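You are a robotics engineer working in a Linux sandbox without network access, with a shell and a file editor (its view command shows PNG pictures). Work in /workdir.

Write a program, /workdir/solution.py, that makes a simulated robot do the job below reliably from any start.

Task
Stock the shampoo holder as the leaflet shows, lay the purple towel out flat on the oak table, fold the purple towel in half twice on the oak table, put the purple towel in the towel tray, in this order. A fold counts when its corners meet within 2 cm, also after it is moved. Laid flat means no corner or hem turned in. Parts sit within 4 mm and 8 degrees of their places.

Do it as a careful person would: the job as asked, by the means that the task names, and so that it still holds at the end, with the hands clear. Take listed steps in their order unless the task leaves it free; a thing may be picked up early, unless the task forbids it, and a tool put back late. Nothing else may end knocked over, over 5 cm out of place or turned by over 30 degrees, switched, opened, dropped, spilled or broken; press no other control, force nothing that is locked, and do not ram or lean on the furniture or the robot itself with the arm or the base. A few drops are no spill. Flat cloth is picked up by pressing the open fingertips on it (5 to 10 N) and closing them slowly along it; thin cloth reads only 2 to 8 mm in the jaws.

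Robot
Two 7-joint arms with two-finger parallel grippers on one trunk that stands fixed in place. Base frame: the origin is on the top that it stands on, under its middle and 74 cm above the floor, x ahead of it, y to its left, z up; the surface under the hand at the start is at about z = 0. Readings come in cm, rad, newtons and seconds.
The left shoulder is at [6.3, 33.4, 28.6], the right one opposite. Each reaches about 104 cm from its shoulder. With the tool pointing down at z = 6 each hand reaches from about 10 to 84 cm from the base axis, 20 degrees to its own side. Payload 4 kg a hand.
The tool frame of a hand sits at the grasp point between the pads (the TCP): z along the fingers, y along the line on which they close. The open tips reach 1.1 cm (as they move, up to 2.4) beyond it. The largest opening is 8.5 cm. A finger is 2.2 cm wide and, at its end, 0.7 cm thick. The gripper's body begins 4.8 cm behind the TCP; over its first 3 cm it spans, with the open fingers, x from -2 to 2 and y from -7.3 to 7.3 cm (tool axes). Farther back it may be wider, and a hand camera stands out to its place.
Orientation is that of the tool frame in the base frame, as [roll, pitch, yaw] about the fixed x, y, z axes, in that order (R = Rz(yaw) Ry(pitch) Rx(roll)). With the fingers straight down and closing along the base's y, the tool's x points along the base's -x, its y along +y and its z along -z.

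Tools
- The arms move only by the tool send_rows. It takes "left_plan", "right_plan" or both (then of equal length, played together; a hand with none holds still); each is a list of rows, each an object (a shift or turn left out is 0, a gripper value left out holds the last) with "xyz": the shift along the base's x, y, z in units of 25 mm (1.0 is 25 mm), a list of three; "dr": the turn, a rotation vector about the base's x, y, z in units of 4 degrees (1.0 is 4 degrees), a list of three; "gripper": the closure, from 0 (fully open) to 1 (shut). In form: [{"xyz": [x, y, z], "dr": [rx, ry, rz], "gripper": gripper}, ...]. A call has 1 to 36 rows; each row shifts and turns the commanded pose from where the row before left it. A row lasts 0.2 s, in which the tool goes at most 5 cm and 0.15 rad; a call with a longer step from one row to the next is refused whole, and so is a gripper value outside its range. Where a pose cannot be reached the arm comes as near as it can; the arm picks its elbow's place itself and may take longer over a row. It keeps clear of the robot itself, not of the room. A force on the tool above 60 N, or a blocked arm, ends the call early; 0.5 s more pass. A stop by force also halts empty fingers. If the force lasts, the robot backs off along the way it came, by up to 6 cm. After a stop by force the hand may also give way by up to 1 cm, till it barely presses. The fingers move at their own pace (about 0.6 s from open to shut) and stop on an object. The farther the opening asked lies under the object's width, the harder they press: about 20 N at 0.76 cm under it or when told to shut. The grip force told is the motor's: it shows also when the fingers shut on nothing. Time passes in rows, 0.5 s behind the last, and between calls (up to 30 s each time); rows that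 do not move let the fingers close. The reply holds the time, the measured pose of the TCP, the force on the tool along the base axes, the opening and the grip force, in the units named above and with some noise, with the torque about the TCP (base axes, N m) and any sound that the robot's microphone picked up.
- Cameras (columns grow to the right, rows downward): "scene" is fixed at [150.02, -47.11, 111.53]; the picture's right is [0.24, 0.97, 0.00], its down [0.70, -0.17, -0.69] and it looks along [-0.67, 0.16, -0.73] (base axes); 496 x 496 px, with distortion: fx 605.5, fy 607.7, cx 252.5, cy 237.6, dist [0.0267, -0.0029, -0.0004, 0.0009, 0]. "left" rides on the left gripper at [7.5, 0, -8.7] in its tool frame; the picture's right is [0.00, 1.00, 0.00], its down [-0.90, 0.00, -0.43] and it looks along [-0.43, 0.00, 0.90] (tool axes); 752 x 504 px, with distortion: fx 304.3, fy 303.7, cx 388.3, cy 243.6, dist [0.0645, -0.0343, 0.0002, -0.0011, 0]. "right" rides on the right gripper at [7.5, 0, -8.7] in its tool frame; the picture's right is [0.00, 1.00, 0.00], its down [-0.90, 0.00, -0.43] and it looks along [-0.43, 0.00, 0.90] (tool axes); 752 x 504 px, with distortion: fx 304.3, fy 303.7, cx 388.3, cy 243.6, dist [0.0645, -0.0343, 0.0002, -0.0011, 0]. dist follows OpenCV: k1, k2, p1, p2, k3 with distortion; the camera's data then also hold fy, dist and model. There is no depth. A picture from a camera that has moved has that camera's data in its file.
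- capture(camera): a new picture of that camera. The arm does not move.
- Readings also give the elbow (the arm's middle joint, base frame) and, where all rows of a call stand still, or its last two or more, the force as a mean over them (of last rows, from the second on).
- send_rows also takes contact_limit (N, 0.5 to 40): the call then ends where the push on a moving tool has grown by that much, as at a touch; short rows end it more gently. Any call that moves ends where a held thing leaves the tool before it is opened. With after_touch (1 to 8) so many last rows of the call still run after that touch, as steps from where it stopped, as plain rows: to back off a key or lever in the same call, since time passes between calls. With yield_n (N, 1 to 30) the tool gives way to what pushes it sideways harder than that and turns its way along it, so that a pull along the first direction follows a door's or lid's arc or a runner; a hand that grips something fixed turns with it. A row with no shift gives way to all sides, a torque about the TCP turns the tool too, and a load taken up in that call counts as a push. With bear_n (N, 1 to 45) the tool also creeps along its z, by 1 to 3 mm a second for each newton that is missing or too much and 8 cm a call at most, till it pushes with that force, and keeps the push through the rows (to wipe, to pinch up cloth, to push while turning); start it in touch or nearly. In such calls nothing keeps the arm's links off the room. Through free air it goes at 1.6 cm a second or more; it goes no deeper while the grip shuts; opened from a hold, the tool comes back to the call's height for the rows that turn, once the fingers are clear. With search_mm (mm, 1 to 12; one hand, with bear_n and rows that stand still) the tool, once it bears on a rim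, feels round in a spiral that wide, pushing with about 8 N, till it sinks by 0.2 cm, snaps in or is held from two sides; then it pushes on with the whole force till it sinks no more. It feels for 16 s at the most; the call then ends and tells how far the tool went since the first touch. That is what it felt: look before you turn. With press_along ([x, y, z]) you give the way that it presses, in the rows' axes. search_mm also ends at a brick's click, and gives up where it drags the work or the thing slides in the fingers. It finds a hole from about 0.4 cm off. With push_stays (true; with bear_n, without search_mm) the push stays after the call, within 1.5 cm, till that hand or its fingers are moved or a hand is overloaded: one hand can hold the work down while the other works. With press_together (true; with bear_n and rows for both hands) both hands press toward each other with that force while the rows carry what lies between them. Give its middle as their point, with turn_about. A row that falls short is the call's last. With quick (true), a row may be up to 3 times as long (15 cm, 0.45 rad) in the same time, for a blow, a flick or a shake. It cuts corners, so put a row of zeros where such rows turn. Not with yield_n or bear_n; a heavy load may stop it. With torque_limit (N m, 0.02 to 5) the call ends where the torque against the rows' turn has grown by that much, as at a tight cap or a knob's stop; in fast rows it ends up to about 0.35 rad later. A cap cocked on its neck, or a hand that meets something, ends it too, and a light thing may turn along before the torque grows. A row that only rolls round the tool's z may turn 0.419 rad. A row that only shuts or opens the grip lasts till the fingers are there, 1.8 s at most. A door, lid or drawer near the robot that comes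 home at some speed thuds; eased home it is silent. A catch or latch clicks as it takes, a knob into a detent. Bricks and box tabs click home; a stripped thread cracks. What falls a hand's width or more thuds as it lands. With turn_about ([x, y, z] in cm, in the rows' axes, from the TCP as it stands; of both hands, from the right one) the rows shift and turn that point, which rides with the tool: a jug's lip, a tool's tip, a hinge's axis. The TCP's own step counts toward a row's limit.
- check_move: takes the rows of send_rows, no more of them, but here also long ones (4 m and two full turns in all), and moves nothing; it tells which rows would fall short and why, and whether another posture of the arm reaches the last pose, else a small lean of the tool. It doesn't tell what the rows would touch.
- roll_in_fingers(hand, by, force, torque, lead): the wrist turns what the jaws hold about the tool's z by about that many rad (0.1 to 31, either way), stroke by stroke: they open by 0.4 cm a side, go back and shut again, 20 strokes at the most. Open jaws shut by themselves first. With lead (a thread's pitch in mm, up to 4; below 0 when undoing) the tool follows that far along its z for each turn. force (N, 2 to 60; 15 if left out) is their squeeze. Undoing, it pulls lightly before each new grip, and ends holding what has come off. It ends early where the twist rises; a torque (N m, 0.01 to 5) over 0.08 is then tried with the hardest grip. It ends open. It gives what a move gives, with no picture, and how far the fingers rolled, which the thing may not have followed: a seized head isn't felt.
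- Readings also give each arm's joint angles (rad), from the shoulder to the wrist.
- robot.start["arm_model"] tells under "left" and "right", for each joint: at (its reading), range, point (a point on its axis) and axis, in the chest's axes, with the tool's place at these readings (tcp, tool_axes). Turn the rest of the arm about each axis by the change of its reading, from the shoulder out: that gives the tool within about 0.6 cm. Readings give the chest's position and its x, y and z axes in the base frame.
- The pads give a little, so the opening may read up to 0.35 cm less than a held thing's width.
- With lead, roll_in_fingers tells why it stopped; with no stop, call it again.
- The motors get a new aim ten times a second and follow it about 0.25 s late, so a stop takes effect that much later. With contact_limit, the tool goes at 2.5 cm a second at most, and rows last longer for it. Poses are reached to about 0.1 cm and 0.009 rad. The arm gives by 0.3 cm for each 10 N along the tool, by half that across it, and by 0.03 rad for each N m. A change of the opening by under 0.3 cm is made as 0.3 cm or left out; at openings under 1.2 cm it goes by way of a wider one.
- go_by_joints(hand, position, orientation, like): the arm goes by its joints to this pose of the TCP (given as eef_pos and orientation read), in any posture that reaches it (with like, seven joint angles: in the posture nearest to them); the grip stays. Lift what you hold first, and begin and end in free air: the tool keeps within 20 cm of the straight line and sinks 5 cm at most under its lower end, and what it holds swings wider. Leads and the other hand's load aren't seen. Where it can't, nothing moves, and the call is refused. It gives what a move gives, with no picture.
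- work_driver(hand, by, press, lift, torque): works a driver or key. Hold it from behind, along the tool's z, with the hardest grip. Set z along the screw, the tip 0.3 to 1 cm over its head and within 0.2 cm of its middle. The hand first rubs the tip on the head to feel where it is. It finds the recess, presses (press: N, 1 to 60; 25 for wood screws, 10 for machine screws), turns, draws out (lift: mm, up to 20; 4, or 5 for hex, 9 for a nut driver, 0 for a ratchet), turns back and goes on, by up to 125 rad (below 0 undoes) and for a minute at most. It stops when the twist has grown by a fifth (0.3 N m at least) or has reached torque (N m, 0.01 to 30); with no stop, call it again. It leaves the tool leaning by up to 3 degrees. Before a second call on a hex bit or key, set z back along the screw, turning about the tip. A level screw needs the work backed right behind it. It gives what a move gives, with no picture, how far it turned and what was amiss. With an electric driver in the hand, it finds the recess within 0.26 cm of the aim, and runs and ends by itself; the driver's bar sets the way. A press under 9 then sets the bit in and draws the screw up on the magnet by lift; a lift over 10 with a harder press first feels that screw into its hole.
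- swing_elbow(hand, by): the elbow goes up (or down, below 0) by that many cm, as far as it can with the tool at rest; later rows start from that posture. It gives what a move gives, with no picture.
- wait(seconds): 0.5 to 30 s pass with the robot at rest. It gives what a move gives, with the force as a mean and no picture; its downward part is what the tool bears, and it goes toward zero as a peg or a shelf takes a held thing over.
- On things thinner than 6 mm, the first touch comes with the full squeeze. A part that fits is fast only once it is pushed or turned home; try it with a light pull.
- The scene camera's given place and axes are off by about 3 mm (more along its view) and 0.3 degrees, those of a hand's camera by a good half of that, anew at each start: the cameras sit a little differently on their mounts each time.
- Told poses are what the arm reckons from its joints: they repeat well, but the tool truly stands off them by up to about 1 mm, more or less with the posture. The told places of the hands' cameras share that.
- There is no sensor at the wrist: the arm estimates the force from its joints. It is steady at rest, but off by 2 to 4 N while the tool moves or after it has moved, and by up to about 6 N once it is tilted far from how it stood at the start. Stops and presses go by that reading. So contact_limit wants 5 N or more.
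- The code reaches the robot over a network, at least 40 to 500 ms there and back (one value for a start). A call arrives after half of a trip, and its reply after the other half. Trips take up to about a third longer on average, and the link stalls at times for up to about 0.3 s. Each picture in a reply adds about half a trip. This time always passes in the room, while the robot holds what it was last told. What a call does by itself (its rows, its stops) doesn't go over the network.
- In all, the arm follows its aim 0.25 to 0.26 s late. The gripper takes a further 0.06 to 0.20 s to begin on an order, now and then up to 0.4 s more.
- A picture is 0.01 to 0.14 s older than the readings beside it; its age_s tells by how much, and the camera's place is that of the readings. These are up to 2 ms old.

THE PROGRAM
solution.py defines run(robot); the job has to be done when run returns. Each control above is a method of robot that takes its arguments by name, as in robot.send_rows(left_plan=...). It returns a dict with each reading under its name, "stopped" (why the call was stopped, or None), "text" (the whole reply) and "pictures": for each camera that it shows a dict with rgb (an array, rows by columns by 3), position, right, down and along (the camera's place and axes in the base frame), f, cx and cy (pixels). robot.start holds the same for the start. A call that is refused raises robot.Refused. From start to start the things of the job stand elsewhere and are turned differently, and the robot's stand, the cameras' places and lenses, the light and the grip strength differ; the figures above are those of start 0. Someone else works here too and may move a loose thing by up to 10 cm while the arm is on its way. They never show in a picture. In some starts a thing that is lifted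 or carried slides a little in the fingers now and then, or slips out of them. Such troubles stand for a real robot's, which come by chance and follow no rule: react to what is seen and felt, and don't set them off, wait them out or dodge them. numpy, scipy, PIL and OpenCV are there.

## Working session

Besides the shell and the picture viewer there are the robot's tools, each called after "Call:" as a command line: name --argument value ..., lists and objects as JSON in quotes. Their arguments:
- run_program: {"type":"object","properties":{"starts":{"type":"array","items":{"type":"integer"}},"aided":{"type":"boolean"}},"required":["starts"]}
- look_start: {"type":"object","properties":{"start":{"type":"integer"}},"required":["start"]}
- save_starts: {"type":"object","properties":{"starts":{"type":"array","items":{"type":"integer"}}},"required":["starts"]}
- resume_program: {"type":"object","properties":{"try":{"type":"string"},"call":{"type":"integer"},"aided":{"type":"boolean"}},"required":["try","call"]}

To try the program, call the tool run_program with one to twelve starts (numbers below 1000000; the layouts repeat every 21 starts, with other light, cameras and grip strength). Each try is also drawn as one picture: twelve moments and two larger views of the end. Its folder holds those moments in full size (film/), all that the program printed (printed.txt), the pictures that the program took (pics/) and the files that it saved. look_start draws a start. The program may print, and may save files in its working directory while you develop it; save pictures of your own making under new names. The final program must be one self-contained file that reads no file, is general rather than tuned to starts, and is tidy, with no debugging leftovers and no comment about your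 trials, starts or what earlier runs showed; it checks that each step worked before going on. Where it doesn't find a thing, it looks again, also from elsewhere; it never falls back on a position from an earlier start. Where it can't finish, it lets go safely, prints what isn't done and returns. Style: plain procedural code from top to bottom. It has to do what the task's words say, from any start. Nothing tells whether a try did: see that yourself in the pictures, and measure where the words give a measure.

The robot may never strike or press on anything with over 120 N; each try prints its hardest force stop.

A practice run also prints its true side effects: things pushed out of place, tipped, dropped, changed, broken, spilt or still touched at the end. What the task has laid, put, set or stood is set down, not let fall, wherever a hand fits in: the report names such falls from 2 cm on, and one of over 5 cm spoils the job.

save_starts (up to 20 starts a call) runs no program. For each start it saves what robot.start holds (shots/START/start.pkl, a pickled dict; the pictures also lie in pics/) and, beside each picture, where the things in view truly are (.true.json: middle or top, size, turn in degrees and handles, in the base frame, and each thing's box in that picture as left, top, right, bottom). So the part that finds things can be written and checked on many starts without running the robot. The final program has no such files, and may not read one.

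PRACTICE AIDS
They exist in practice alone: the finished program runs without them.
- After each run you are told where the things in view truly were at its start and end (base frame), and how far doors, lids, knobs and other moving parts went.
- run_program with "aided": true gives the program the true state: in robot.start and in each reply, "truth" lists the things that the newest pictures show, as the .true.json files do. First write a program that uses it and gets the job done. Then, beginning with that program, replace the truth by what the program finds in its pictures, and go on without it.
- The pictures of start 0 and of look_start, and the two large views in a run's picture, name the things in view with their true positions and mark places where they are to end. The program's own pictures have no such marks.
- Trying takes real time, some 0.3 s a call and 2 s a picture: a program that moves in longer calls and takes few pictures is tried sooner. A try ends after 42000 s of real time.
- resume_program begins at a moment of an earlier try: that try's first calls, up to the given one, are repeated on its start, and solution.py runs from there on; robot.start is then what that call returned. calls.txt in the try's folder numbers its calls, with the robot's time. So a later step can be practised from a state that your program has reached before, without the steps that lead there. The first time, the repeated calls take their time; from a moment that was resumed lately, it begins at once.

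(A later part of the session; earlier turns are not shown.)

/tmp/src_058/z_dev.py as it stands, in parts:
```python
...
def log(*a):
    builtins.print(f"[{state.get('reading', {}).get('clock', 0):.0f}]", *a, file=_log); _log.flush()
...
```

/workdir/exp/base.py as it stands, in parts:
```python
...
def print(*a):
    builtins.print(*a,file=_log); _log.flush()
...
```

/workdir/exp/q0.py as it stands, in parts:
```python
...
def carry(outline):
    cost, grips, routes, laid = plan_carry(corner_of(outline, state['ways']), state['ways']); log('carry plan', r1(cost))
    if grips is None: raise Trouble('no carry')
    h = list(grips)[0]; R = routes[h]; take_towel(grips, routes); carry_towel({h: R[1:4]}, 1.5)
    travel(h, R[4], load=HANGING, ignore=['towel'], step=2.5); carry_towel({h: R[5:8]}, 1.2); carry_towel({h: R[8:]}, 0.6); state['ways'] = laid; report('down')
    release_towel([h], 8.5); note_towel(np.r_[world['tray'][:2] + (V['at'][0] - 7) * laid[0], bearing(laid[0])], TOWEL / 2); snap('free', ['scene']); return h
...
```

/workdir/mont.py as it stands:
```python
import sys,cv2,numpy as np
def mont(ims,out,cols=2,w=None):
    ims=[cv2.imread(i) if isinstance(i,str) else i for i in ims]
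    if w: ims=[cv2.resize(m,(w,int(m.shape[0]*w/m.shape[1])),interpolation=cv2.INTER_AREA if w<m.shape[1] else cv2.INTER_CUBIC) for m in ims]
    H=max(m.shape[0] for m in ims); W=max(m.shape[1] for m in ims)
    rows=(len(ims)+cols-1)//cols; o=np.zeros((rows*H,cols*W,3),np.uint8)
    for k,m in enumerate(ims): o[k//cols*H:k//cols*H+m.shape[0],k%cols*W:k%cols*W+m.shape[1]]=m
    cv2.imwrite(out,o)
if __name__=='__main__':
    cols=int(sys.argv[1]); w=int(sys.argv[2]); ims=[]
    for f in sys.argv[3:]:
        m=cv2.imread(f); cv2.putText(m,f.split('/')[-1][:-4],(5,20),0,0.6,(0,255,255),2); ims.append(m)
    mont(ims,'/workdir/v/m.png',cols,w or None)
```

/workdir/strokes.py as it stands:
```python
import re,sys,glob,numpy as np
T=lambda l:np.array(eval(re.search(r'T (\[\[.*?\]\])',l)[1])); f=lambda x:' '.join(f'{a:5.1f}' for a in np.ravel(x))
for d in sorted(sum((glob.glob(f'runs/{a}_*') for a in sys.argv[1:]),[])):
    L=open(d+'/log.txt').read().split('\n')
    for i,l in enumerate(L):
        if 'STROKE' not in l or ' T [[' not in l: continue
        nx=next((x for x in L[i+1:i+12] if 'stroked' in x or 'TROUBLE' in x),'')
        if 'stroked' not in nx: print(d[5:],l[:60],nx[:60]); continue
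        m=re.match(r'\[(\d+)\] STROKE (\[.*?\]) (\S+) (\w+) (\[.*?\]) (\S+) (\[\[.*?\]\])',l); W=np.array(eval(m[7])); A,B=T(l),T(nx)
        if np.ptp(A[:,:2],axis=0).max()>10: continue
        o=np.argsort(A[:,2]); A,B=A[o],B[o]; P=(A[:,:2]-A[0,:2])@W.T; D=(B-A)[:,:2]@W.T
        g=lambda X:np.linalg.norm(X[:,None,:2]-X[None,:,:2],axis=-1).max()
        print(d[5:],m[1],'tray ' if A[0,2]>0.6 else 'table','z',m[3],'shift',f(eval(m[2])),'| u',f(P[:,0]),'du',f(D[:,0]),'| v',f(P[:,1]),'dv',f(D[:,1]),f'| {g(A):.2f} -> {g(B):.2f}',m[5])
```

```bash
cd /workdir; cat carry.py; cat trayp.py; cat sh.py; cat cshow.py | head -30; python3 strokes.py 056 057 058 | grep tray | cut -c1-190 | head -60
```

```text
import re,sys,glob,numpy as np
for d in sorted(glob.glob(f'runs/{sys.argv[1]}_*')):
    L=open(d+'/log.txt').read().split('\n'); on=False
    for i,l in enumerate(L):
        if 'plan carry' in l:
            W=np.array(eval(l[l.index('[['):])); on=True
            p=[x for x in L[:i] if ' T [[' in x][-1]; C=np.array(eval(re.search(r'T (\[\[.*?\]\])',p)[1])); o=np.argsort(C[:,2])
            t=[x for x in L[:i] if '] towel [' in x][-1]; pl=eval(re.search(r'towel (\[.*?\])',t)[1]); A=np.array([[np.cos(pl[2]),np.sin(pl[2])],[-np.sin(pl[2]),np.cos(pl[2])]]); A*=np.sign(A@(C.mean(0)[:2]-pl[:2]))[:,None]
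            def rep(tag,C,A,extra=''):
                D=(C[o,:2]-C[o[1:3],:2].mean(0))@A.T; f=lambda x:' '.join(f'{a:5.1f}' for a in x)
                print(f'  {tag:8}',f'{np.linalg.norm(D[:,None]-D,axis=-1).max():.1f}','u',f(D[:,0]),' v',f(D[:,1]),' z',f(C[o,2]),extra)
            print(d); rep('table',C,A); continue
        if on and ('Spoil' in l or 'STAGE 0' in l or 'END' in l or 'do not meet' in l): on=False
        if on:
            m=re.search(r'T (\[\[.*?\]\]) open (\S+) top (\S+)',l)
            if m and 'view' not in l: rep(l.split()[1],np.array(eval(m[1])),W,f'open {m[2]} top {m[3]} '+(l[l.index('towel')+6:l.index(' area')] if ' area' in l else ''))
            elif any(k in l for k in('shut','STROKE','plan tug','pinch')): print('      ',l[:110])
exec(open('dev.py').read())
import re,ast
for d in sorted(glob.glob(f'runs/{sys.argv[1]}*')):
    last=None; tray=None
    for l in open(d+'/log.txt'):
        m=re.match(r'\[(\d+)\]\s+(.*)',l)
        if not m: continue
        t,b=m.groups()
        if b.startswith('shot'): last=int(b.split()[1])
        if b.startswith('plan carry'): ways=np.array(ast.literal_eval(b[b.index('[['):]))
        if b.startswith('towel '): n=int(re.search(r'area [\d.]+ (\d+)',b).group(1)); views=list(range(last-n+1,last+1))
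        if b.startswith(('plan tug','STROKE')): print('      ',b[:40])
        if b.startswith('STAGE 4'):
            vs=[shot(d[5:],k) for k in views]; o,_=footprint(vs,world['towel'],1.9); q=(o-world['tray'][:2])@unit(ways).T
            lo,hi=q[:,0].min(),q[:,0].max(); side=lambda u:(lambda s:(s[:,1].min(),s[:,1].max()))(q[abs(q[:,0]-u)<1])
            print(d[14:],t,'u %.1f %.1f'%(lo,hi),'folded end v %.1f %.1f'%side(lo+3),'open end v %.1f %.1f'%side(hi-3),'hand',np.cross(ways[0],ways[1]).round(),'tray',r1(world['tray']))
# sh.py cols w run:shot ...
import sys,pickle,glob,cv2
from mont import mont
ims=[]
for a in sys.argv[3:]:
    r,ns=a.split(':')
    for n in ns.split(','):
        d=pickle.load(open(glob.glob(f'/workdir/runs/{r}/shot{int(n):03d}.pkl')[0],'rb')); m=cv2.imdecode(d['png'],1)[...,::-1].copy()
        cv2.putText(m,f"{r[-3:]}:{n} {d['name']} t{d['reading']['clock']:.0f}",(5,25),0,0.9,(0,255,255),2); ims.append(m)
mont(ims,'/workdir/v/m.png',int(sys.argv[1]),int(sys.argv[2]) or None)
exec(open('dev.py').read())
ims=[]
for a in sys.argv[1:]:
    run,n=a.split(':'); f=sorted(glob.glob(f'runs/{run}/corners*.pkl'))[int(n)]; c=pickle.load(open(f,'rb'))
    for k in range(5):
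        if k>=len(c['shots']): ims.append(np.zeros((380,380,3),np.uint8)); continue
        v=shot(run,c['shots'][k]); ce=project(v,c['origin']); S=3.8; h=50
        im=cv2.resize(cv2.getRectSubPix(v['raw'][...,::-1].copy(),(2*h,2*h),tuple(ce.tolist())),None,fx=S,fy=S,interpolation=cv2.INTER_CUBIC)
        im=np.clip(255*(im/255.)**0.7,0,255).astype(np.uint8)
        for P,col in ((c['true'],(0,255,0)),(np.c_[c['est'],c['true'][:,2]],(0,0,255))):
            for j,p in enumerate(project(v,c['origin']+P@c['axes'])):
                q=tuple(np.round((p-ce+h)*S).astype(int).tolist()); cv2.circle(im,q,2,col,-1)
                if j==0: cv2.circle(im,q,6,col,1)
        if k==0: cv2.putText(im,a,(3,16),0,0.5,(0,0,0),2)
        ims.append(im)
mont(ims,'v/m.png',5)
056_start158 745 tray  z 2.1 shift   1.2  -0.5 | u   0.0   0.5   0.1  -1.6 du   0.0   0.0   0.0   0.9 | v   0.0  -0.4  -0.2  -0.1 dv   0.0   0.0   0.0  -0.3 | 2.11 -> 1.20 [-0.2, 0.0]
056_start158 801 tray  z 2.6 shift  -0.3  -1.5 | u   0.0   0.5   0.1  -0.7 du   0.0   0.0   0.0  -0.1 | v   0.0  -0.4  -0.2  -0.5 dv   0.0   0.0   0.0  -0.4 | 1.20 -> 1.39 [0.0, 0.0]
056_start158 810 tray  z 2.1 shift  -0.0   1.5 | u   0.0   0.5   0.1  -0.8 du   0.0   0.0   0.0   0.1 | v   0.0  -0.4  -0.2  -0.9 dv   0.0   0.0   0.6   1.3 | 1.39 -> 1.53 [0.0, 0.0]
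056_start158 818 tray  z 2.35 shift   1.1  -1.0 | u   0.0   0.5   0.1  -0.8 du   0.0   0.0   0.0   0.4 | v   0.0  -0.4   0.4   0.4 dv   0.0   0.0   0.0  -0.4 | 1.53 -> 0.98 [-0.2, 0.0]
057_start147 1319 tray  z 2.1 shift   2.0  -0.5 | u   0.0   0.3   0.2  -1.3 du   0.0   1.0   1.1   1.7 | v   0.0  -0.3   0.4  -0.1 dv   0.0  -0.4  -0.4  -0.5 | 1.66 -> 1.43 [0.0, 0.0]
057_start149 623 tray  z 2.1 shift   1.5   0.6 | u   0.0  -0.1  -0.5  -1.6 du   0.0   0.2   0.7   1.1 | v   0.0   0.0  -0.2  -0.4 dv   0.0  -0.0   0.3   0.6 | 1.65 -> 0.71 [-0.2, 0.0]
057_start152 568 tray  z 2.1 shift   0.2  -1.0 | u   0.0  -0.4  -0.6  -1.0 du   0.0   0.0   0.0  -0.0 | v   0.0  -0.6  -0.3   0.7 dv   0.0   0.0   0.0  -0.6 | 1.43 -> 1.00 [0.0, 0.0]
057_start152 650 tray  z 2.1 shift   0.6   1.4 | u   0.0  -0.4  -0.6  -1.0 du   0.0   0.1   0.2  -0.9 | v   0.0  -0.6  -0.3   0.0 dv   0.0   0.1   0.6   1.6 | 1.00 -> 2.69 [0.0, 0.0]
057_start152 665 tray  z 1.7 shift   0.5   1.4 | u   0.0  -0.3  -0.4  -1.7 du   0.0   0.0   0.0   0.9 | v   0.0  -0.5   0.3   1.7 dv   0.0   0.2   0.6   1.1 | 2.62 -> 3.12 [0.0, 0.0]
057_start152 672 tray  z 2.1 shift  -0.8  -1.3 | u   0.0  -0.8  -0.3  -0.4 du   0.1  -0.5  -0.2  -0.6 | v   0.0   2.8  -0.3   1.0 dv   0.1  -0.9  -0.4  -0.9 | 3.12 -> 2.69 [0.0, 0.0]
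057_start152 678 tray  z 1.9 shift   0.3  -1.5 | u   0.0  -0.5  -1.4  -1.1 du   0.0   0.1   0.3   0.2 | v   0.0  -0.8   1.8  -0.0 dv   0.0  -0.7  -1.1  -1.0 | 2.69 -> 2.25 [0.0, 0.0]
057_start153 1254 tray  z 2.1 shift   1.0   1.1 | u   0.0   0.9   0.6  -0.1 du   0.0   0.1   0.1   0.8 | v   0.0  -0.3  -0.2  -1.4 dv   0.0   0.1   0.1   0.9 | 1.50 -> 0.98 [0.0, 0.0]
057_start153 1320 tray  z 1.9 shift  -1.0  -1.1 | u   0.0   1.0   0.7   0.6 du   0.0   0.0   0.0  -1.1 | v   0.0  -0.2  -0.1  -0.6 dv   0.0   0.0   0.0  -0.9 | 0.98 -> 1.89 [0.0, 0.0]
057_start153 1330 tray  z 2.1 shift   0.4  -1.5 | u   0.0   1.0   0.7  -0.4 du   0.0   0.2   0.2   0.3 | v   0.0  -0.2  -0.1  -1.5 dv   0.0  -0.9  -0.9  -1.1 | 1.89 -> 2.57 [0.0, 0.0]
057_start153 1338 tray  z 1.7 shift   0.1   1.5 | u   0.0   1.1   0.9  -0.2 du   0.0   0.2   0.2   0.2 | v   0.0  -1.1  -1.0  -2.6 dv   0.0   0.5   0.6   1.1 | 2.57 -> 1.57 [0.0, 0.0]
057_start153 1345 tray  z 2.1 shift  -1.3  -0.7 | u   0.0   1.3   1.1   0.1 du   0.0  -0.2  -0.3  -1.1 | v   0.0  -0.6  -0.3  -1.5 dv   0.0  -0.0  -0.4  -0.6 | 1.57 -> 2.64 [0.0, 0.0]
057_start162 699 tray  z 2.1 shift   1.8  -0.3 | u   0.0   0.9   0.4  -1.4 du   0.0   0.0   0.0   1.3 | v   0.0  -0.4  -0.2  -0.3 dv   0.0   0.0   0.0  -0.2 | 2.30 -> 1.00 [-0.2, 0.0]
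057_start162 755 tray  z 2.1 shift  -1.4  -0.4 | u   0.0   0.9   0.4  -0.1 du   0.0   0.0   0.0  -1.5 | v   0.0  -0.4  -0.2  -0.5 dv   0.0   0.0   0.0   0.1 | 1.00 -> 2.50 [-0.2, 0.0]
057_start162 766 tray  z 1.7 shift  -0.9  -1.2 | u   0.0   0.9   0.4  -1.6 du   0.0  -0.3  -0.5  -0.6 | v   0.0  -0.4  -0.2  -0.4 dv   0.0  -0.4  -0.5  -0.6 | 2.50 -> 2.81 [-0.2, 0.0]
057_start162 775 tray  z 1.9 shift   1.1   1.1 | u   0.0   0.6  -0.1  -2.2 du   0.0   0.4   0.6   1.2 | v   0.0  -0.8  -0.7  -1.0 dv   0.0  -0.0   0.2   0.5 | 2.81 -> 2.02 [-0.2, 0.0]
057_start162 783 tray  z 2.1 shift   0.0  -1.5 | u   0.0   1.0   0.5  -1.0 du   0.0   0.0   0.0   0.1 | v   0.0  -0.8  -0.5  -0.5 dv   0.0   0.0   0.0  -0.9 | 2.02 -> 1.99 [-0.2, 0.0]
057_start164 953 tray  z 2.1 shift   1.0  -0.5 | u   0.0   1.7   1.1  -0.5 du   0.0   0.2   0.5   1.0 | v   0.0  -0.3   0.6   0.9 dv   0.0  -0.2  -0.3  -0.5 | 2.53 -> 1.97 [0.0, 0.0]
057_start164 1032 tray  z 2.1 shift  -1.4   0.6 | u   0.0   1.9   1.7   0.5 du   0.0  -0.2  -1.0  -1.5 | v   0.0  -0.5   0.3   0.4 dv   0.0   0.0   0.4   0.7 | 1.97 -> 3.14 [0.0, 0.0]
057_start164 1046 tray  z 1.9 shift   0.0   1.5 | u   0.0   1.7   0.7  -1.1 du   0.0   0.1  -0.0  -0.1 | v   0.0  -0.4   0.7   1.1 dv   0.0   0.1   0.4   1.3 | 3.14 -> 4.02 [0.0, 0.0]
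057_start164 1053 tray  z 2.1 shift   1.0  -1.1 | u   0.0   1.8  -1.1   0.6 du   0.0   0.0   0.9   0.3 | v   0.0  -0.4   2.4   1.1 dv   0.0  -0.1  -1.0  -0.3 | 4.02 -> 2.82 [0.0, 0.0]
057_start164 1059 tray  z 1.7 shift   1.5   0.2 | u   0.0   1.8   0.9  -0.2 du   0.0   0.2   0.8   1.0 | v   0.0  -0.5   0.8   1.5 dv   0.0  -0.0   0.1  -0.0 | 2.82 -> 2.34 [0.0, 0.0]
058_start166 1286 tray  z 2.1 shift   2.5  -2.5 | u   0.0   0.5  -2.7   0.5 du   0.0   1.1   2.2   1.4 | v   0.0   0.0   2.1  -0.2 dv   0.0  -1.2  -2.2  -1.2 | 3.92 -> 2.69 [-0.4, 0.0]
058_start172 629 tray  z 2.1 shift   0.8   0.0 | u   0.0  -0.3  -0.1  -1.8 du   0.0   0.0   0.0   0.6 | v   0.0  -0.6  -0.3   0.1 dv   0.0   0.0   0.0   0.0 | 1.84 -> 1.28 [0.0, 0.0]
058_start172 1182 tray  z 2.1 shift   1.3  -0.3 | u   0.0   0.7   0.5  -1.9 du   0.0   0.1   0.2   0.4 | v   0.0  -0.3  -0.3   0.1 dv   0.0   0.0  -0.0  -0.1 | 2.64 -> 2.33 [0.0, 0.0]
058_start172 1240 tray  z 2.1 shift   1.2  -0.1 | u   0.0   0.9   0.8  -1.4 du   0.0   0.5   0.5   0.6 | v   0.0  -0.3  -0.3  -0.0 dv   0.0  -0.0  -0.0   0.1 | 2.33 -> 2.28 [0.0, 0.0]
058_start172 1297 tray  z 2.1 shift   0.9   0.0 | u   0.0   1.4   1.3  -0.9 du   0.0   0.4   0.5   0.9 | v   0.0  -0.3  -0.4   0.0 dv   0.0  -0.2  -0.2  -0.2 | 2.28 -> 1.84 [0.0, 0.0]
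058_start176 1236 tray  z 2.1 shift   0.5  -0.6 | u   0.0   0.2  -0.0  -1.5 du   0.0   0.0   0.1   0.4 | v   0.0  -1.7  -1.3  -0.4 dv   0.0   0.0  -0.0  -0.5 | 2.14 -> 1.71 [0.0, 0.0]
058_start180 1330 tray  z 2.1 shift   0.7  -0.1 | u   0.0   0.9   0.1  -0.9 du   0.0   0.0  -0.1   0.6 | v   0.0  -0.7   0.1  -0.3 dv   0.0   0.0   0.0  -0.1 | 1.84 -> 1.24 [0.0, 0.0]
058_start184 1217 tray  z 2.1 shift   0.7   0.7 | u   0.0   0.2  -0.3  -1.4 du   0.1   0.1   0.1   0.2 | v   0.0  -0.8  -0.7  -1.2 dv   0.1   0.0   0.0   0.4 | 1.82 -> 1.55 [0.0, 0.0]
058_start188 730 tray  z 2.1 shift   0.6   0.4 | u   0.0   0.5   0.6  -1.1 du   0.0   0.0   0.1   0.5 | v   0.0  -0.5  -1.1  -1.3 dv   0.0   0.0   0.1   0.4 | 1.75 -> 1.30 [0.0, 0.0]
```

```bash
cd /workdir; cat > carry2.py <<'E'
import re,sys,glob,numpy as np,pickle
T=lambda l:np.array(eval(re.search(r'T (\[\[.*?\]\])',l)[1])); f=lambda x:''.join(f'{a:5.1f}' for a in np.ravel(x)); R=[]
for d in sorted(sum((glob.glob(f'runs/{a}_*') for a in sys.argv[1:]),[])):
    L=open(d+'/log.txt').read().split('\n')
    for i,l in enumerate(L):
        if 'plan carry' not in l: continue
        W=np.array(eval(l[l.index('[['):])); seg=L[i+1:i+70]
        end=next((k for k,x in enumerate(seg) if 'CORNERS' in x or 'TROUBLE' in x),None)
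        if end is None or 'TROUBLE' in seg[end]: continue
        seg=seg[:end]; tw=[x for x in seg if '] towel [' in x]; la=[x for x in seg if 'laid' in x]; sh=[x.split()[4] for x in seg if 'shut' in x]
        if len(tw)<2: continue
        C=T([x for x in L[:i] if ' T [[' in x][-1]); o=np.argsort(C[:,2])
        t=[x for x in L[:i] if '] towel [' in x][-1]; pl=eval(re.search(r'towel (\[.*?\])',t)[1]); A=np.array([[np.cos(pl[2]),np.sin(pl[2])],[-np.sin(pl[2]),np.cos(pl[2])]]); A*=np.sign(A@(C.mean(0)[:2]-pl[:2]))[:,None]
        rel=lambda C,A:(C[o,:2]-C[o[1:3],:2].mean(0))@A.T
        a,b,c=rel(C,A),rel(T(tw[0]),W),rel(T(tw[-1]),W); h=rel(T(la[0]),W)
        R.append((d,a,b,c,float(sh[0]),h,T(la[0])[o,2],T(tw[0])[o,2]))
        print(d[5:].replace('start',''),l.split()[0].ljust(6),sh[0].ljust(4),'u',f(a[:,0]),'|',f((b-a)[:,0]),'|',f((c-b)[:,0]),'  v',f(a[:,1]),'|',f((b-a)[:,1]),'|',f((c-b)[:,1]),' z',f(T(tw[0])[o,2]))
pickle.dump(R,open('/tmp/carry.pkl','wb'))
for k,n in ((lambda r:r[2]-r[1],'carry'),(lambda r:r[3]-r[2],'tug'),(lambda r:r[3]-r[1],'both')):
    X=np.array([k(r) for r in R]); print(n,'u',f(X[:,:,0].mean(0)),'sd',f(X[:,:,0].std(0)),'v',f(X[:,:,1].mean(0)),'sd',f(X[:,:,1].std(0)))
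E
python3 carry2.py 056 057 058
```

```text
056_157 [615]  1.85 u  -1.1 -0.1  0.1 -1.3 |  -2.1 -0.0  0.0  1.0 |   2.6  0.1 -0.2 -2.3   v  -0.0  0.1 -0.1 -0.8 |   0.7 -0.0  0.0  0.9 |  -0.7  0.2 -0.2 -0.3  z   0.3 -2.9 -2.3 -0.4
056_158 [661]  1.61 u  -0.8 -0.0  0.0 -1.0 |  -0.3  0.0 -0.0  0.9 |   0.8  0.2 -0.2 -1.8   v   0.6  0.1 -0.1 -0.6 |  -0.7 -0.3  0.3  0.7 |   0.4  0.1 -0.1 -0.0  z  -1.6 -2.1 -1.2  0.2
056_159 [597]  1.78 u  -0.8  0.3 -0.3 -1.2 |  -1.8 -0.2  0.2  1.3 |   0.8  0.1 -0.1 -1.8   v   0.4 -0.1  0.1  0.7 |   0.3 -0.2  0.2  0.1 |   0.4  0.2 -0.2 -0.3  z   0.3 -1.9 -1.2 -0.2
056_165 [619]  1.75 u  -0.5  0.1 -0.1 -1.3 |  -0.7 -0.3  0.3  0.8 |   1.2  0.2 -0.2 -1.9   v  -0.7  0.0 -0.0 -0.4 |   0.5 -0.1  0.1  0.6 |   0.0  0.1 -0.1  0.1  z  -2.4 -2.8 -1.9  0.0
056_165 [1140] 1.61 u  -0.7 -0.0  0.0 -1.3 |  -4.6 -0.2  0.2  1.5 |   5.0  0.3 -0.3 -1.9   v  -0.4  0.1 -0.1 -0.1 |   0.2 -0.0  0.0 -0.4 |   0.6  0.1 -0.1  0.3  z   0.3 -0.9 -0.5  0.6
056_167 [619]  2.04 u  -1.0  0.2 -0.2 -1.5 |  -2.9 -0.4  0.4  1.8 |   3.6  0.4 -0.4 -2.2   v  -0.2 -0.4  0.4  0.3 |   0.8  0.1 -0.1  0.1 |  -0.3  0.0 -0.0  0.2  z   0.3 -1.5 -1.1  0.1
056_167 [1378] 2.08 u  -0.8 -0.0  0.0 -1.1 |  -2.8 -0.5  0.5  1.0 |   3.4  0.6 -0.6 -2.2   v   0.1 -0.1  0.1 -0.8 |   0.9  0.1 -0.1 -0.0 |  -0.7  0.1 -0.1  0.4  z   0.3 -2.3 -1.3  0.6
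056_176 [1018] 1.75 u  -1.2  0.0 -0.0 -1.2 |  -4.6 -0.3  0.3  1.5 |   5.5 -0.2  0.2 -1.8   v   0.8  0.9 -0.9  0.5 |  -0.1  0.2 -0.2  0.5 |  -0.5 -0.1  0.2 -0.1  z   0.4 -2.3 -2.7 -0.7
057_147 [1224] 1.85 u  -0.1  0.0 -0.0 -1.1 |  -4.7 -0.2  0.2  1.4 |   4.6  0.2 -0.2 -1.9   v  -0.9 -0.3  0.3 -0.0 |   0.3 -0.1  0.1  0.0 |   0.5  0.1 -0.1  0.0  z   0.3 -1.2 -0.8  0.4
057_149 [558]  1.79 u  -0.4 -0.2  0.2 -1.2 |  -0.8  0.1 -0.1  0.8 |   1.5  0.4 -0.3 -0.9   v  -0.6  0.1 -0.1 -0.5 |   1.0 -0.0  0.0  0.5 |  -0.3  0.0 -0.1 -0.2  z  -0.6 -0.6 -0.1  1.1
057_150 [518]  1.68 u  -0.5  0.1 -0.1 -1.1 |  -3.4 -0.1  0.1  1.2 |   2.3  0.2 -0.2 -1.4   v  -0.4 -0.2  0.2 -0.2 |   1.4 -0.1  0.1  0.7 |  -0.0  0.1 -0.1 -0.1  z   0.3 -1.7 -1.0 -0.1
057_152 [472]  1.96 u  -0.7 -0.3  0.3 -0.1 |  -3.1 -0.1  0.1  0.6 |   4.3  0.5 -0.5 -0.9   v  -0.4 -0.2  0.2  0.7 |   0.8 -0.0  0.0  0.4 |  -0.1  0.1 -0.1  0.1  z   1.1 -1.2 -0.9 -0.2
057_153 [1177] 1.71 u  -1.3  0.1 -0.1 -0.7 |  -2.6 -0.4  0.4  1.1 |   3.2  0.4 -0.4 -1.5   v  -0.1 -0.1  0.1 -1.5 |   0.6 -0.1  0.1  0.4 |  -0.1  0.1 -0.1  0.1  z   0.5 -1.7 -0.6  0.3
057_162 [623]  1.89 u  -1.0  0.1 -0.1 -1.3 |  -0.7 -0.2  0.2  1.4 |   1.0  0.3 -0.3 -2.1   v   0.2  0.0 -0.0 -0.2 |  -0.7 -0.2  0.2 -0.1 |   0.9  0.1 -0.0  0.4  z  -0.2 -1.6 -0.9  0.6
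057_164 [870]  1.95 u  -0.4  0.1 -0.1 -1.4 |  -3.6 -0.3  0.3  1.4 |   2.6  0.4 -0.4 -1.8   v  -0.7 -0.3  0.3  0.5 |   1.2 -0.2  0.2  0.4 |  -0.4  0.0  0.0  0.1  z   0.3 -2.4 -1.7 -0.3
058_149 [765]  1.52 u  -0.5 -0.1  0.1 -0.8 |  -0.4  0.0 -0.0  1.1 |   0.1  0.1 -0.2 -1.1   v   0.3 -0.2  0.2 -0.3 |   0.4 -0.1  0.1  0.2 |   0.1 -0.1  0.0  0.0  z  -1.6 -2.0 -1.2 -0.1
058_153 [1351] 1.59 u  -1.0 -0.2  0.2 -1.0 |  -1.3 -0.4  0.4  0.9 |   0.0  0.0 -0.0 -0.7   v   0.4 -0.1  0.1 -0.2 |   0.6  0.3 -0.3  0.3 |  -0.8 -0.2  0.1 -0.2  z   0.3  0.3  0.3  1.6
058_166 [537]  1.76 u  -1.5 -0.1  0.1 -0.7 |  -1.8 -0.2  0.2  1.6 |   2.7  0.4 -0.4 -2.1   v   0.3  0.2 -0.2 -1.1 |   0.8 -0.3  0.3  1.0 |  -0.6  0.2 -0.2 -0.3  z  -0.7 -3.4 -2.6 -1.3
058_166 [1201] 1.81 u  -0.6 -0.2  0.2 -1.5 |  -3.7 -0.7  0.7  0.5 |   3.8  0.9 -0.9 -2.1   v   0.3  0.1 -0.1 -0.1 |  -0.0 -0.0  0.0  2.3 |  -0.2  0.0 -0.0  0.1  z   0.8 -3.2 -2.3  0.9
058_172 [537]  1.87 u  -0.6 -0.4  0.4 -1.2 |  -2.0  0.0 -0.0  1.1 |   2.8  0.3 -0.3 -1.5   v   0.3 -0.1  0.1  0.2 |   0.5 -0.1  0.1  0.6 |  -0.4  0.1 -0.1 -0.1  z   0.3 -2.1 -1.7  0.3
058_172 [1095] 1.85 u  -0.6  0.1 -0.1 -1.5 |  -3.0 -0.2  0.2  1.0 |   3.0  0.2 -0.2 -2.0   v  -0.2  0.1 -0.1 -0.2 |   0.9 -0.2  0.2  0.6 |  -0.3  0.1 -0.1  0.1  z   0.4 -2.1 -1.4  0.5
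058_176 [706]  1.75 u  -1.3 -0.2  0.2 -1.0 |  -0.7  0.2 -0.2  1.4 |   0.3  0.0  0.0 -2.4   v   0.4 -0.1  0.1  0.4 |   0.4 -0.5  0.5 -0.6 |  -0.4 -0.1  0.2  1.3  z   0.1  0.1  1.8  4.2
058_176 [1158] 2.21 u  -0.7  0.1 -0.1 -1.1 |  -1.0 -0.5  0.5  1.6 |   1.7  0.5 -0.5 -2.0   v   0.9 -0.4  0.4  0.9 |   0.3 -0.1  0.1  0.0 |   0.3  0.3 -0.3  0.2  z   0.3 -0.3  0.2  1.4
058_178 [1141] 1.72 u  -1.1 -0.0  0.0 -1.4 |  -0.9 -0.0  0.0  1.3 |   2.0  0.2 -0.2 -1.7   v   0.7  0.0 -0.0 -0.2 |  -0.5 -0.2  0.2 -0.0 |   0.4  0.0  0.0  0.2  z   0.3 -1.4 -0.6  0.5
058_179 [1106] 1.54 u  -0.4 -0.0  0.0 -1.3 |  -2.8 -0.6  0.6  1.8 |   2.7  0.8 -0.7 -2.8   v   1.4  0.1 -0.1  0.6 |   0.5 -0.1  0.1  1.1 |  -0.4  0.0 -0.0  0.4  z   0.3 -1.7 -0.8  0.5
058_180 [1246] 1.84 u  -0.9 -0.1  0.1 -1.0 |  -0.4  0.5 -0.5  1.0 |   0.8  0.0 -0.0 -1.3   v   0.1 -0.0  0.0 -0.6 |   0.2 -0.5  0.5  0.7 |   0.0  0.1 -0.1 -0.1  z  -1.8 -2.0 -0.8  0.2
058_181 [429]  2.18 u  -0.9  0.0 -0.0 -0.7 |  -1.9 -0.1  0.1  1.2 |   2.5  0.4 -0.3 -1.2   v   0.4 -0.3  0.3  0.5 |   1.1  0.1 -0.1 -0.1 |  -0.0  0.1 -0.0 -0.0  z   0.3 -2.4 -1.9 -1.0
058_184 [554]  1.99 u  -1.1 -0.3  0.3 -0.7 |  -0.9 -0.2  0.2  1.7 |   0.4  0.1 -0.1 -0.9   v   0.4 -0.2  0.2  0.1 |   0.4 -0.1  0.1  0.5 |  -0.0 -0.0  0.0 -0.0  z   0.3 -1.1 -1.7 -0.6
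058_184 [1127] 1.68 u  -1.1  0.2 -0.2 -1.0 |  -1.7 -1.2  1.2  2.1 |   2.9  1.2 -1.2 -2.4   v   0.5 -0.1  0.1 -0.7 |  -0.2 -0.0  0.0  0.1 |   0.4  0.0 -0.0  0.3  z   0.3  0.3  1.8  2.9
058_188 [637]  1.6  u  -0.8 -0.0  0.0 -1.0 |  -1.2 -0.8  0.8  2.4 |   1.5  0.8 -0.8 -3.1   v  -0.0  0.2 -0.2 -0.5 |  -0.2 -0.1  0.1 -0.0 |   1.1  0.2 -0.2  0.2  z   0.3  0.3  0.9  2.5
058_188 [1146] 1.63 u   0.3  0.3 -0.3 -1.2 |  -6.9 -2.1  2.1  2.8 |   7.1  2.3 -2.3 -3.3   v   0.6 -0.5  0.5  0.8 |   1.0  0.1 -0.1  0.3 |  -0.1 -0.1  0.1  0.4  z   1.7  0.3  0.4  1.1
carry u  -2.2 -0.3  0.3  1.3 sd   1.5  0.5  0.5  0.5 v   0.4 -0.1  0.1  0.4 sd   0.5  0.2  0.2  0.5
tug u   2.5  0.4 -0.4 -1.8 sd   1.7  0.5  0.5  0.6 v  -0.0  0.1 -0.1  0.1 sd   0.5  0.1  0.1  0.3
both u   0.2  0.1 -0.1 -0.5 sd   0.7  0.2  0.2  0.5 v   0.4 -0.0  0.0  0.5 sd   0.4  0.2  0.2  0.5
```

```bash
cd /workdir; awk '/plan F1/{p=1} p&&!/view/{print} /CORNERS/{p=0}' runs/058_start182/log.txt | cut -c1-260 | head -70
```

```text
[674] plan F1 11.1
[685]    elbow [18.1, -10.2, 7.4] [5.2, -2.3, 0.5] 2.5
[685]    shot 65 right call 325
[685] pinch right [9.5, -13.0] [0.7, -0.71] tilt -0.4 shift 0.0 1.0
[693]    shut True -0.1 0.49 [-2.0, 0.0, -2.8]
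[700]    shot 66 left call 331
[700] pinch left [38.0, 15.3] [0.7, -0.71] tilt -0.0 shift -0.55 1.0
[712]    shut True -0.1 0.63 [-0.5, -0.5, -1.4]
[713]    shot 67 left call 336
[713]    left behind 0.0 1.0 0.63 T [[43.0, 10.4, 7.1], [56.3, -2.4, 0.3], [26.2, -33.1, 0.8], [13.2, -19.1, 7.2]] open 0.76 top 8.7
[713]    shot 68 right call 338
[713]    left behind 0.0 1.0 0.49 T [[43.0, 10.4, 7.1], [56.3, -2.4, 0.3], [26.2, -33.1, 0.8], [13.2, -19.1, 7.2]] open 0.76 top 8.7
[717]    laid [0.63, 0.49] T [[54.4, -0.8, 1.1], [56.5, -2.8, 0.3], [26.2, -33.1, 0.8], [24.2, -30.0, 1.4]] open 0.49 top 3.7 gaps 01:2.9 32:3.7 03:42.0 12:42.9 02:42.9 13:42.2
[729]    elbow [4.1, -10.2, 1.9] [1.9, -4.4, 0.4] 1.7
[732]    shot 69 right call 347
[732] towel [36.76, -13.06, 0.79] [43.79, 13.46] area 0.503 1 T [[56.0, -2.2, 2.2], [56.1, -2.0, 0.3], [26.2, -33.2, 0.7], [26.3, -32.6, 2.0]] open 0.5 top 2.2 gaps 01:0.2 32:0.6 03:42.5 12:43.2 02:43.0 13:42.7
[732] sizes [[43.7, 43.35], [12.92, 13.36]] 0.964 tray -32.21
[732] STAGE 2
[732] plan F2 10.1
[739]    contorted right
[751]    shot 70 left call 354
[751] pinch left [22.3, -29.0] [0.71, 0.71] tilt 0.39 shift -0.35 0.82
[759]    shut True -0.2 0.88 [0.3, -1.1, -0.9]
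[762]    shot 71 left call 359
[762]    left behind 0.0 1.0 0.84 T [[55.9, -2.6, 2.2], [55.9, -2.4, 0.3], [29.6, -24.1, 9.2], [31.8, -25.2, 10.8]] open 0.39 top 14.4 gaps 01:0.2 32:2.5 03:33.0 12:34.1 02:34.0 13:33.2
[768]    laid [0.8] T [[56.0, -2.7, 1.8], [55.9, -2.4, 0.3], [48.5, -5.8, 3.5], [51.3, -6.2, 3.5]] open 0.25 top 7.3 gaps 01:0.3 32:2.8 03:5.9 12:8.1 02:8.1 13:6.0
[772]    elbow [-5.3, -12.4, 5.8] [-1.6, -4.5, 0.7] 2.2
[784]    elbow [-9.0, 5.7, 2.0] [-4.1, 3.1, 0.5] 1.9
[784]    shot 72 right call 369
[784] towel [45.39, -3.88, 0.79] [23.04, 14.21] area 0.271 1 T [[56.1, -2.8, 1.5], [55.9, -2.4, 0.3], [56.5, -1.3, 1.8], [57.0, 0.2, 0.3]] open 0.28 top 3.5 gaps 01:0.4 32:1.6 03:3.1 12:1.3 02:1.6 13:2.8
[784] sizes [[22.24, 22.56], [13.25, 13.47]] 0.937 tray -32.17
[784] STAGE 3
[787]    shot 73 right call 373
[790]    shot 74 right call 376
[802]    shot 75 left call 382
[804]    shot 76 left call 385
[815]    shot 77 right call 391
[815] CORNERS table 
[1158] plan F1 12.4
[1166]    shot 95 right call 525
[1166] pinch right [25.7, -31.9] [-0.67, 0.74] tilt -0.4 shift -0.15 1.0
[1172]    shut True -0.1 0.38 [-0.5, -0.3, -0.9]
[1178]    shot 96 left call 531
[1178] pinch left [55.4, -4.9] [-0.67, 0.74] tilt -0.0 shift -0.35 1.0
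[1186]    shut True -0.1 0.45 [-0.6, 0.5, -0.4]
[1188]    shot 97 right call 536
[1188]    left behind 0.0 1.0 0.38 T [[38.9, 15.4, 0.4], [51.4, 1.0, 6.8], [20.0, -27.7, 7.2], [6.9, -13.7, 1.4]] open 0.8 top 8.2
[1188]    shot 98 left call 538
[1188]    left behind 0.0 1.0 0.45 T [[38.9, 15.4, 0.4], [51.4, 1.0, 6.8], [20.0, -27.7, 7.2], [6.9, -13.7, 1.4]] open 0.8 top 8.2
[1192]    laid [0.38, 0.45] T [[38.5, 15.7, 0.4], [41.1, 13.4, 1.0], [10.0, -15.4, 1.4], [6.8, -13.7, 1.4]] open 0.51 top 4.0 gaps 01:3.5 32:3.6 03:43.2 12:42.4 02:42.2 13:43.7
[1201]    shot 99 right call 545
[1207]    elbow [5.1, 8.2, 1.2] [3.0, 4.2, 0.3] 1.3
[1216]    shot 100 left call 551
[1216] towel [27.55, -3.8, 0.72] [44.52, 13.61] area 0.504 2 T [[39.1, 15.2, 0.4], [39.8, 15.1, 2.2], [7.3, -12.9, 2.1], [6.8, -13.7, 1.4]] open 0.51 top 2.2 gaps 01:0.7 32:0.9 03:43.3 12:42.9 02:42.4 13:43.8
[1216] sizes [[43.84, 43.93], [13.18, 13.17]] 0.942 tray -20.26
[1216] STAGE 2
[1216] plan F2 11.4
[1226]    shot 101 left call 556
[1226] pinch left [10.3, -17.3] [0.75, 0.66] tilt -0.59 shift -0.35 1.0
[1235]    shut True -0.2 0.73 [-2.8, 0.6, 2.6]
[1238]    shot 102 left call 561
[1238]    left behind 0.01 1.0 0.66 T [[38.8, 15.1, 0.3], [39.5, 15.0, 2.1], [14.8, -6.4, 11.7], [15.0, -9.4, 10.0]] open 0.39 top 14.9 gaps 01:0.7 32:3.0 03:34.2 12:32.7 02:32.2 13:34.6
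[1243]    laid [0.66] T [[38.8, 15.2, 0.4], [39.5, 15.0, 2.2], [38.9, 13.5, 2.9], [35.2, 8.6, 2.6]] open 0.25 top 8.4 gaps 01:0.7 32:6.1 03:7.5 12:1.6 02:1.7 13:7.7
[1258]    elbow [4.6, -8.3, 1.6] [3.0, -4.6, 0.5] 1.7
[1258]    shot 103 right call 570
[1258] towel [36.35, 3.18, 0.74] [21.45, 14.59] area 0.26 1 T [[38.7, 15.2, 0.4], [39.5, 15.1, 2.2], [40.4, 13.9, 2.6], [39.2, 13.4, 3.2]] open 0.27 top 3.9 gaps 01:0.8 32:1.3 03:1.9 12:1.5 02:2.1 13:1.7
[1258] sizes [[21.33, 21.18], [13.21, 14.48]] 0.941 tray -21.43
[1258] STAGE 3
[1260]    shot 104 right call 574
[1262]    shot 105 right call 577
```

```bash
cd /workdir; for d in runs/05[678]_*; do awk -v d=$d '/plan F1/{s=""; p=1} p&&/pinch/{s=s" "substr($3,1,1)$9} /plan F2/{s=s" |"} /plan carry/{s=s" | carry"} /CORNERS table/{getline; getline; s=s" ["$2"]"} (/plan tug/||/do not meet/||/not all/)&&p{print substr(d,6), s; p=0}' $d/log.txt; done | grep -E "0\.[1-9]+( |$)" | head -50
```

```text
056_start157  l-0.2 r-0.0 | l-0.0 [1.52] | carry l-0.0
056_start159  l-0.2 r-0.0 | l-0.0 [1.71] | carry l-0.0
056_start160  l-0.2 r-0.0 | l-0.0 [1.30]
056_start160  l-0.2 r-0.0
056_start162  l-0.2 r-0.0
056_start162  l-0.2 r-0.0
056_start166  l-0.2 r-0.0
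056_start166  l-0.2 r-0.0
056_start176  l-0.2 r-0.0 | l-0.0 [2.02] | carry l-0.0
057_start148  l-0.2 r-0.0 | l-0.0 [1.34]
057_start148  l-0.2 r-0.0 | l-0.0 [1.70]
057_start149  l-0.2 r-0.0 | l-0.0 [1.46] | carry l-0.0
057_start150  r-0.4 l-0.0 | l-0.0 [1.20] | carry r-0.0
057_start150  r-0.4 l-0.0 | l-0.0 [1.51]
057_start152  r-0.0 l-0.2 | r-0.0 [1.26] | carry r-0.0
057_start153  l-0.2 r-0.0 | l-0.0 [1.80]
057_start153  l-0.2 r-0.0 | l-0.0 [2.77]
057_start153  l-0.2 r-0.0 | l-0.0 [1.71] | carry l-0.0
057_start162  l-0.2 r-0.0 | l-0.0 [1.33] | carry l-0.0
057_start162  l-0.2 r-0.0 | l-0.0 [2.14] [2.20] [2.06] [2.13]
057_start166  l-0.2 r-0.0 | l-0.0 [1.73]
057_start166  l-0.2 r-0.0 | l-0.0 [2.61]
057_start175  r-0.4 l-0.0 | l-0.0 [1.62]
057_start175  r-0.2 l-0.0 | l-0.0 [1.80] [1.66]
057_start182  r-0.4 l-0.0 | l-0.0 [2.42]
057_start182  l-0.0 r-0.4 | l-0.2 [2.02]
057_start182  r-0.4 l-0.0 | l0.39 [2.05]
058_start149  l-0.2 r-0.0 | l-0.0 [1.08] | carry l-0.2
058_start153  l-0.2 r-0.0 | l-0.0 [3.00]
058_start153  l-0.2 r-0.0 | l-0.0 [1.32] | carry l-0.0
058_start166  l-0.2 r-0.0 | l-0.0 [1.68] | carry l-0.0
058_start166  l-0.2 r-0.0 | l-0.0 [3.18]
058_start166  l-0.2 r-0.0 | l-0.0 [1.70] | carry l-0.0
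058_start172  r-0.2 l-0.0 | l-0.0 [1.56] | carry r-0.0
058_start176  l-0.2 r-0.0 | l-0.0 [1.55] | carry l-0.0
058_start176  l-0.2 r-0.0 | l-0.0 [1.77] | carry l-0.0
058_start178  l-0.2 r-0.0 | l-0.0 [1.56]
058_start178  l-0.2 r-0.0 | l-0.0 [1.43] | carry l-0.0
058_start180  l-0.2 r-0.0 | l-0.0 [2.97]
058_start180  l-0.2 r-0.0 | l-0.0 [2.06]
058_start180  l-0.2 r-0.0 | l-0.0 [1.30] | carry l-0.0
058_start181  l-0.2 r-0.0 | l-0.0 [1.22] | carry l-0.0
058_start181  l-0.2 r-0.0 | l-0.0 [1.84]
058_start181  l-0.2 r-0.0 | l-0.0 [1.88]
058_start182  r-0.4 l-0.0 | l0.39 [3.13]
058_start182  r-0.4 l-0.0 | l-0.59 [2.14]
058_start184  r-0.4 l-0.0 | l-0.0 [1.49] | carry r-0.0
058_start184  r-0.4 l-0.0 | l-0.0 [1.43] | carry r-0.0
```

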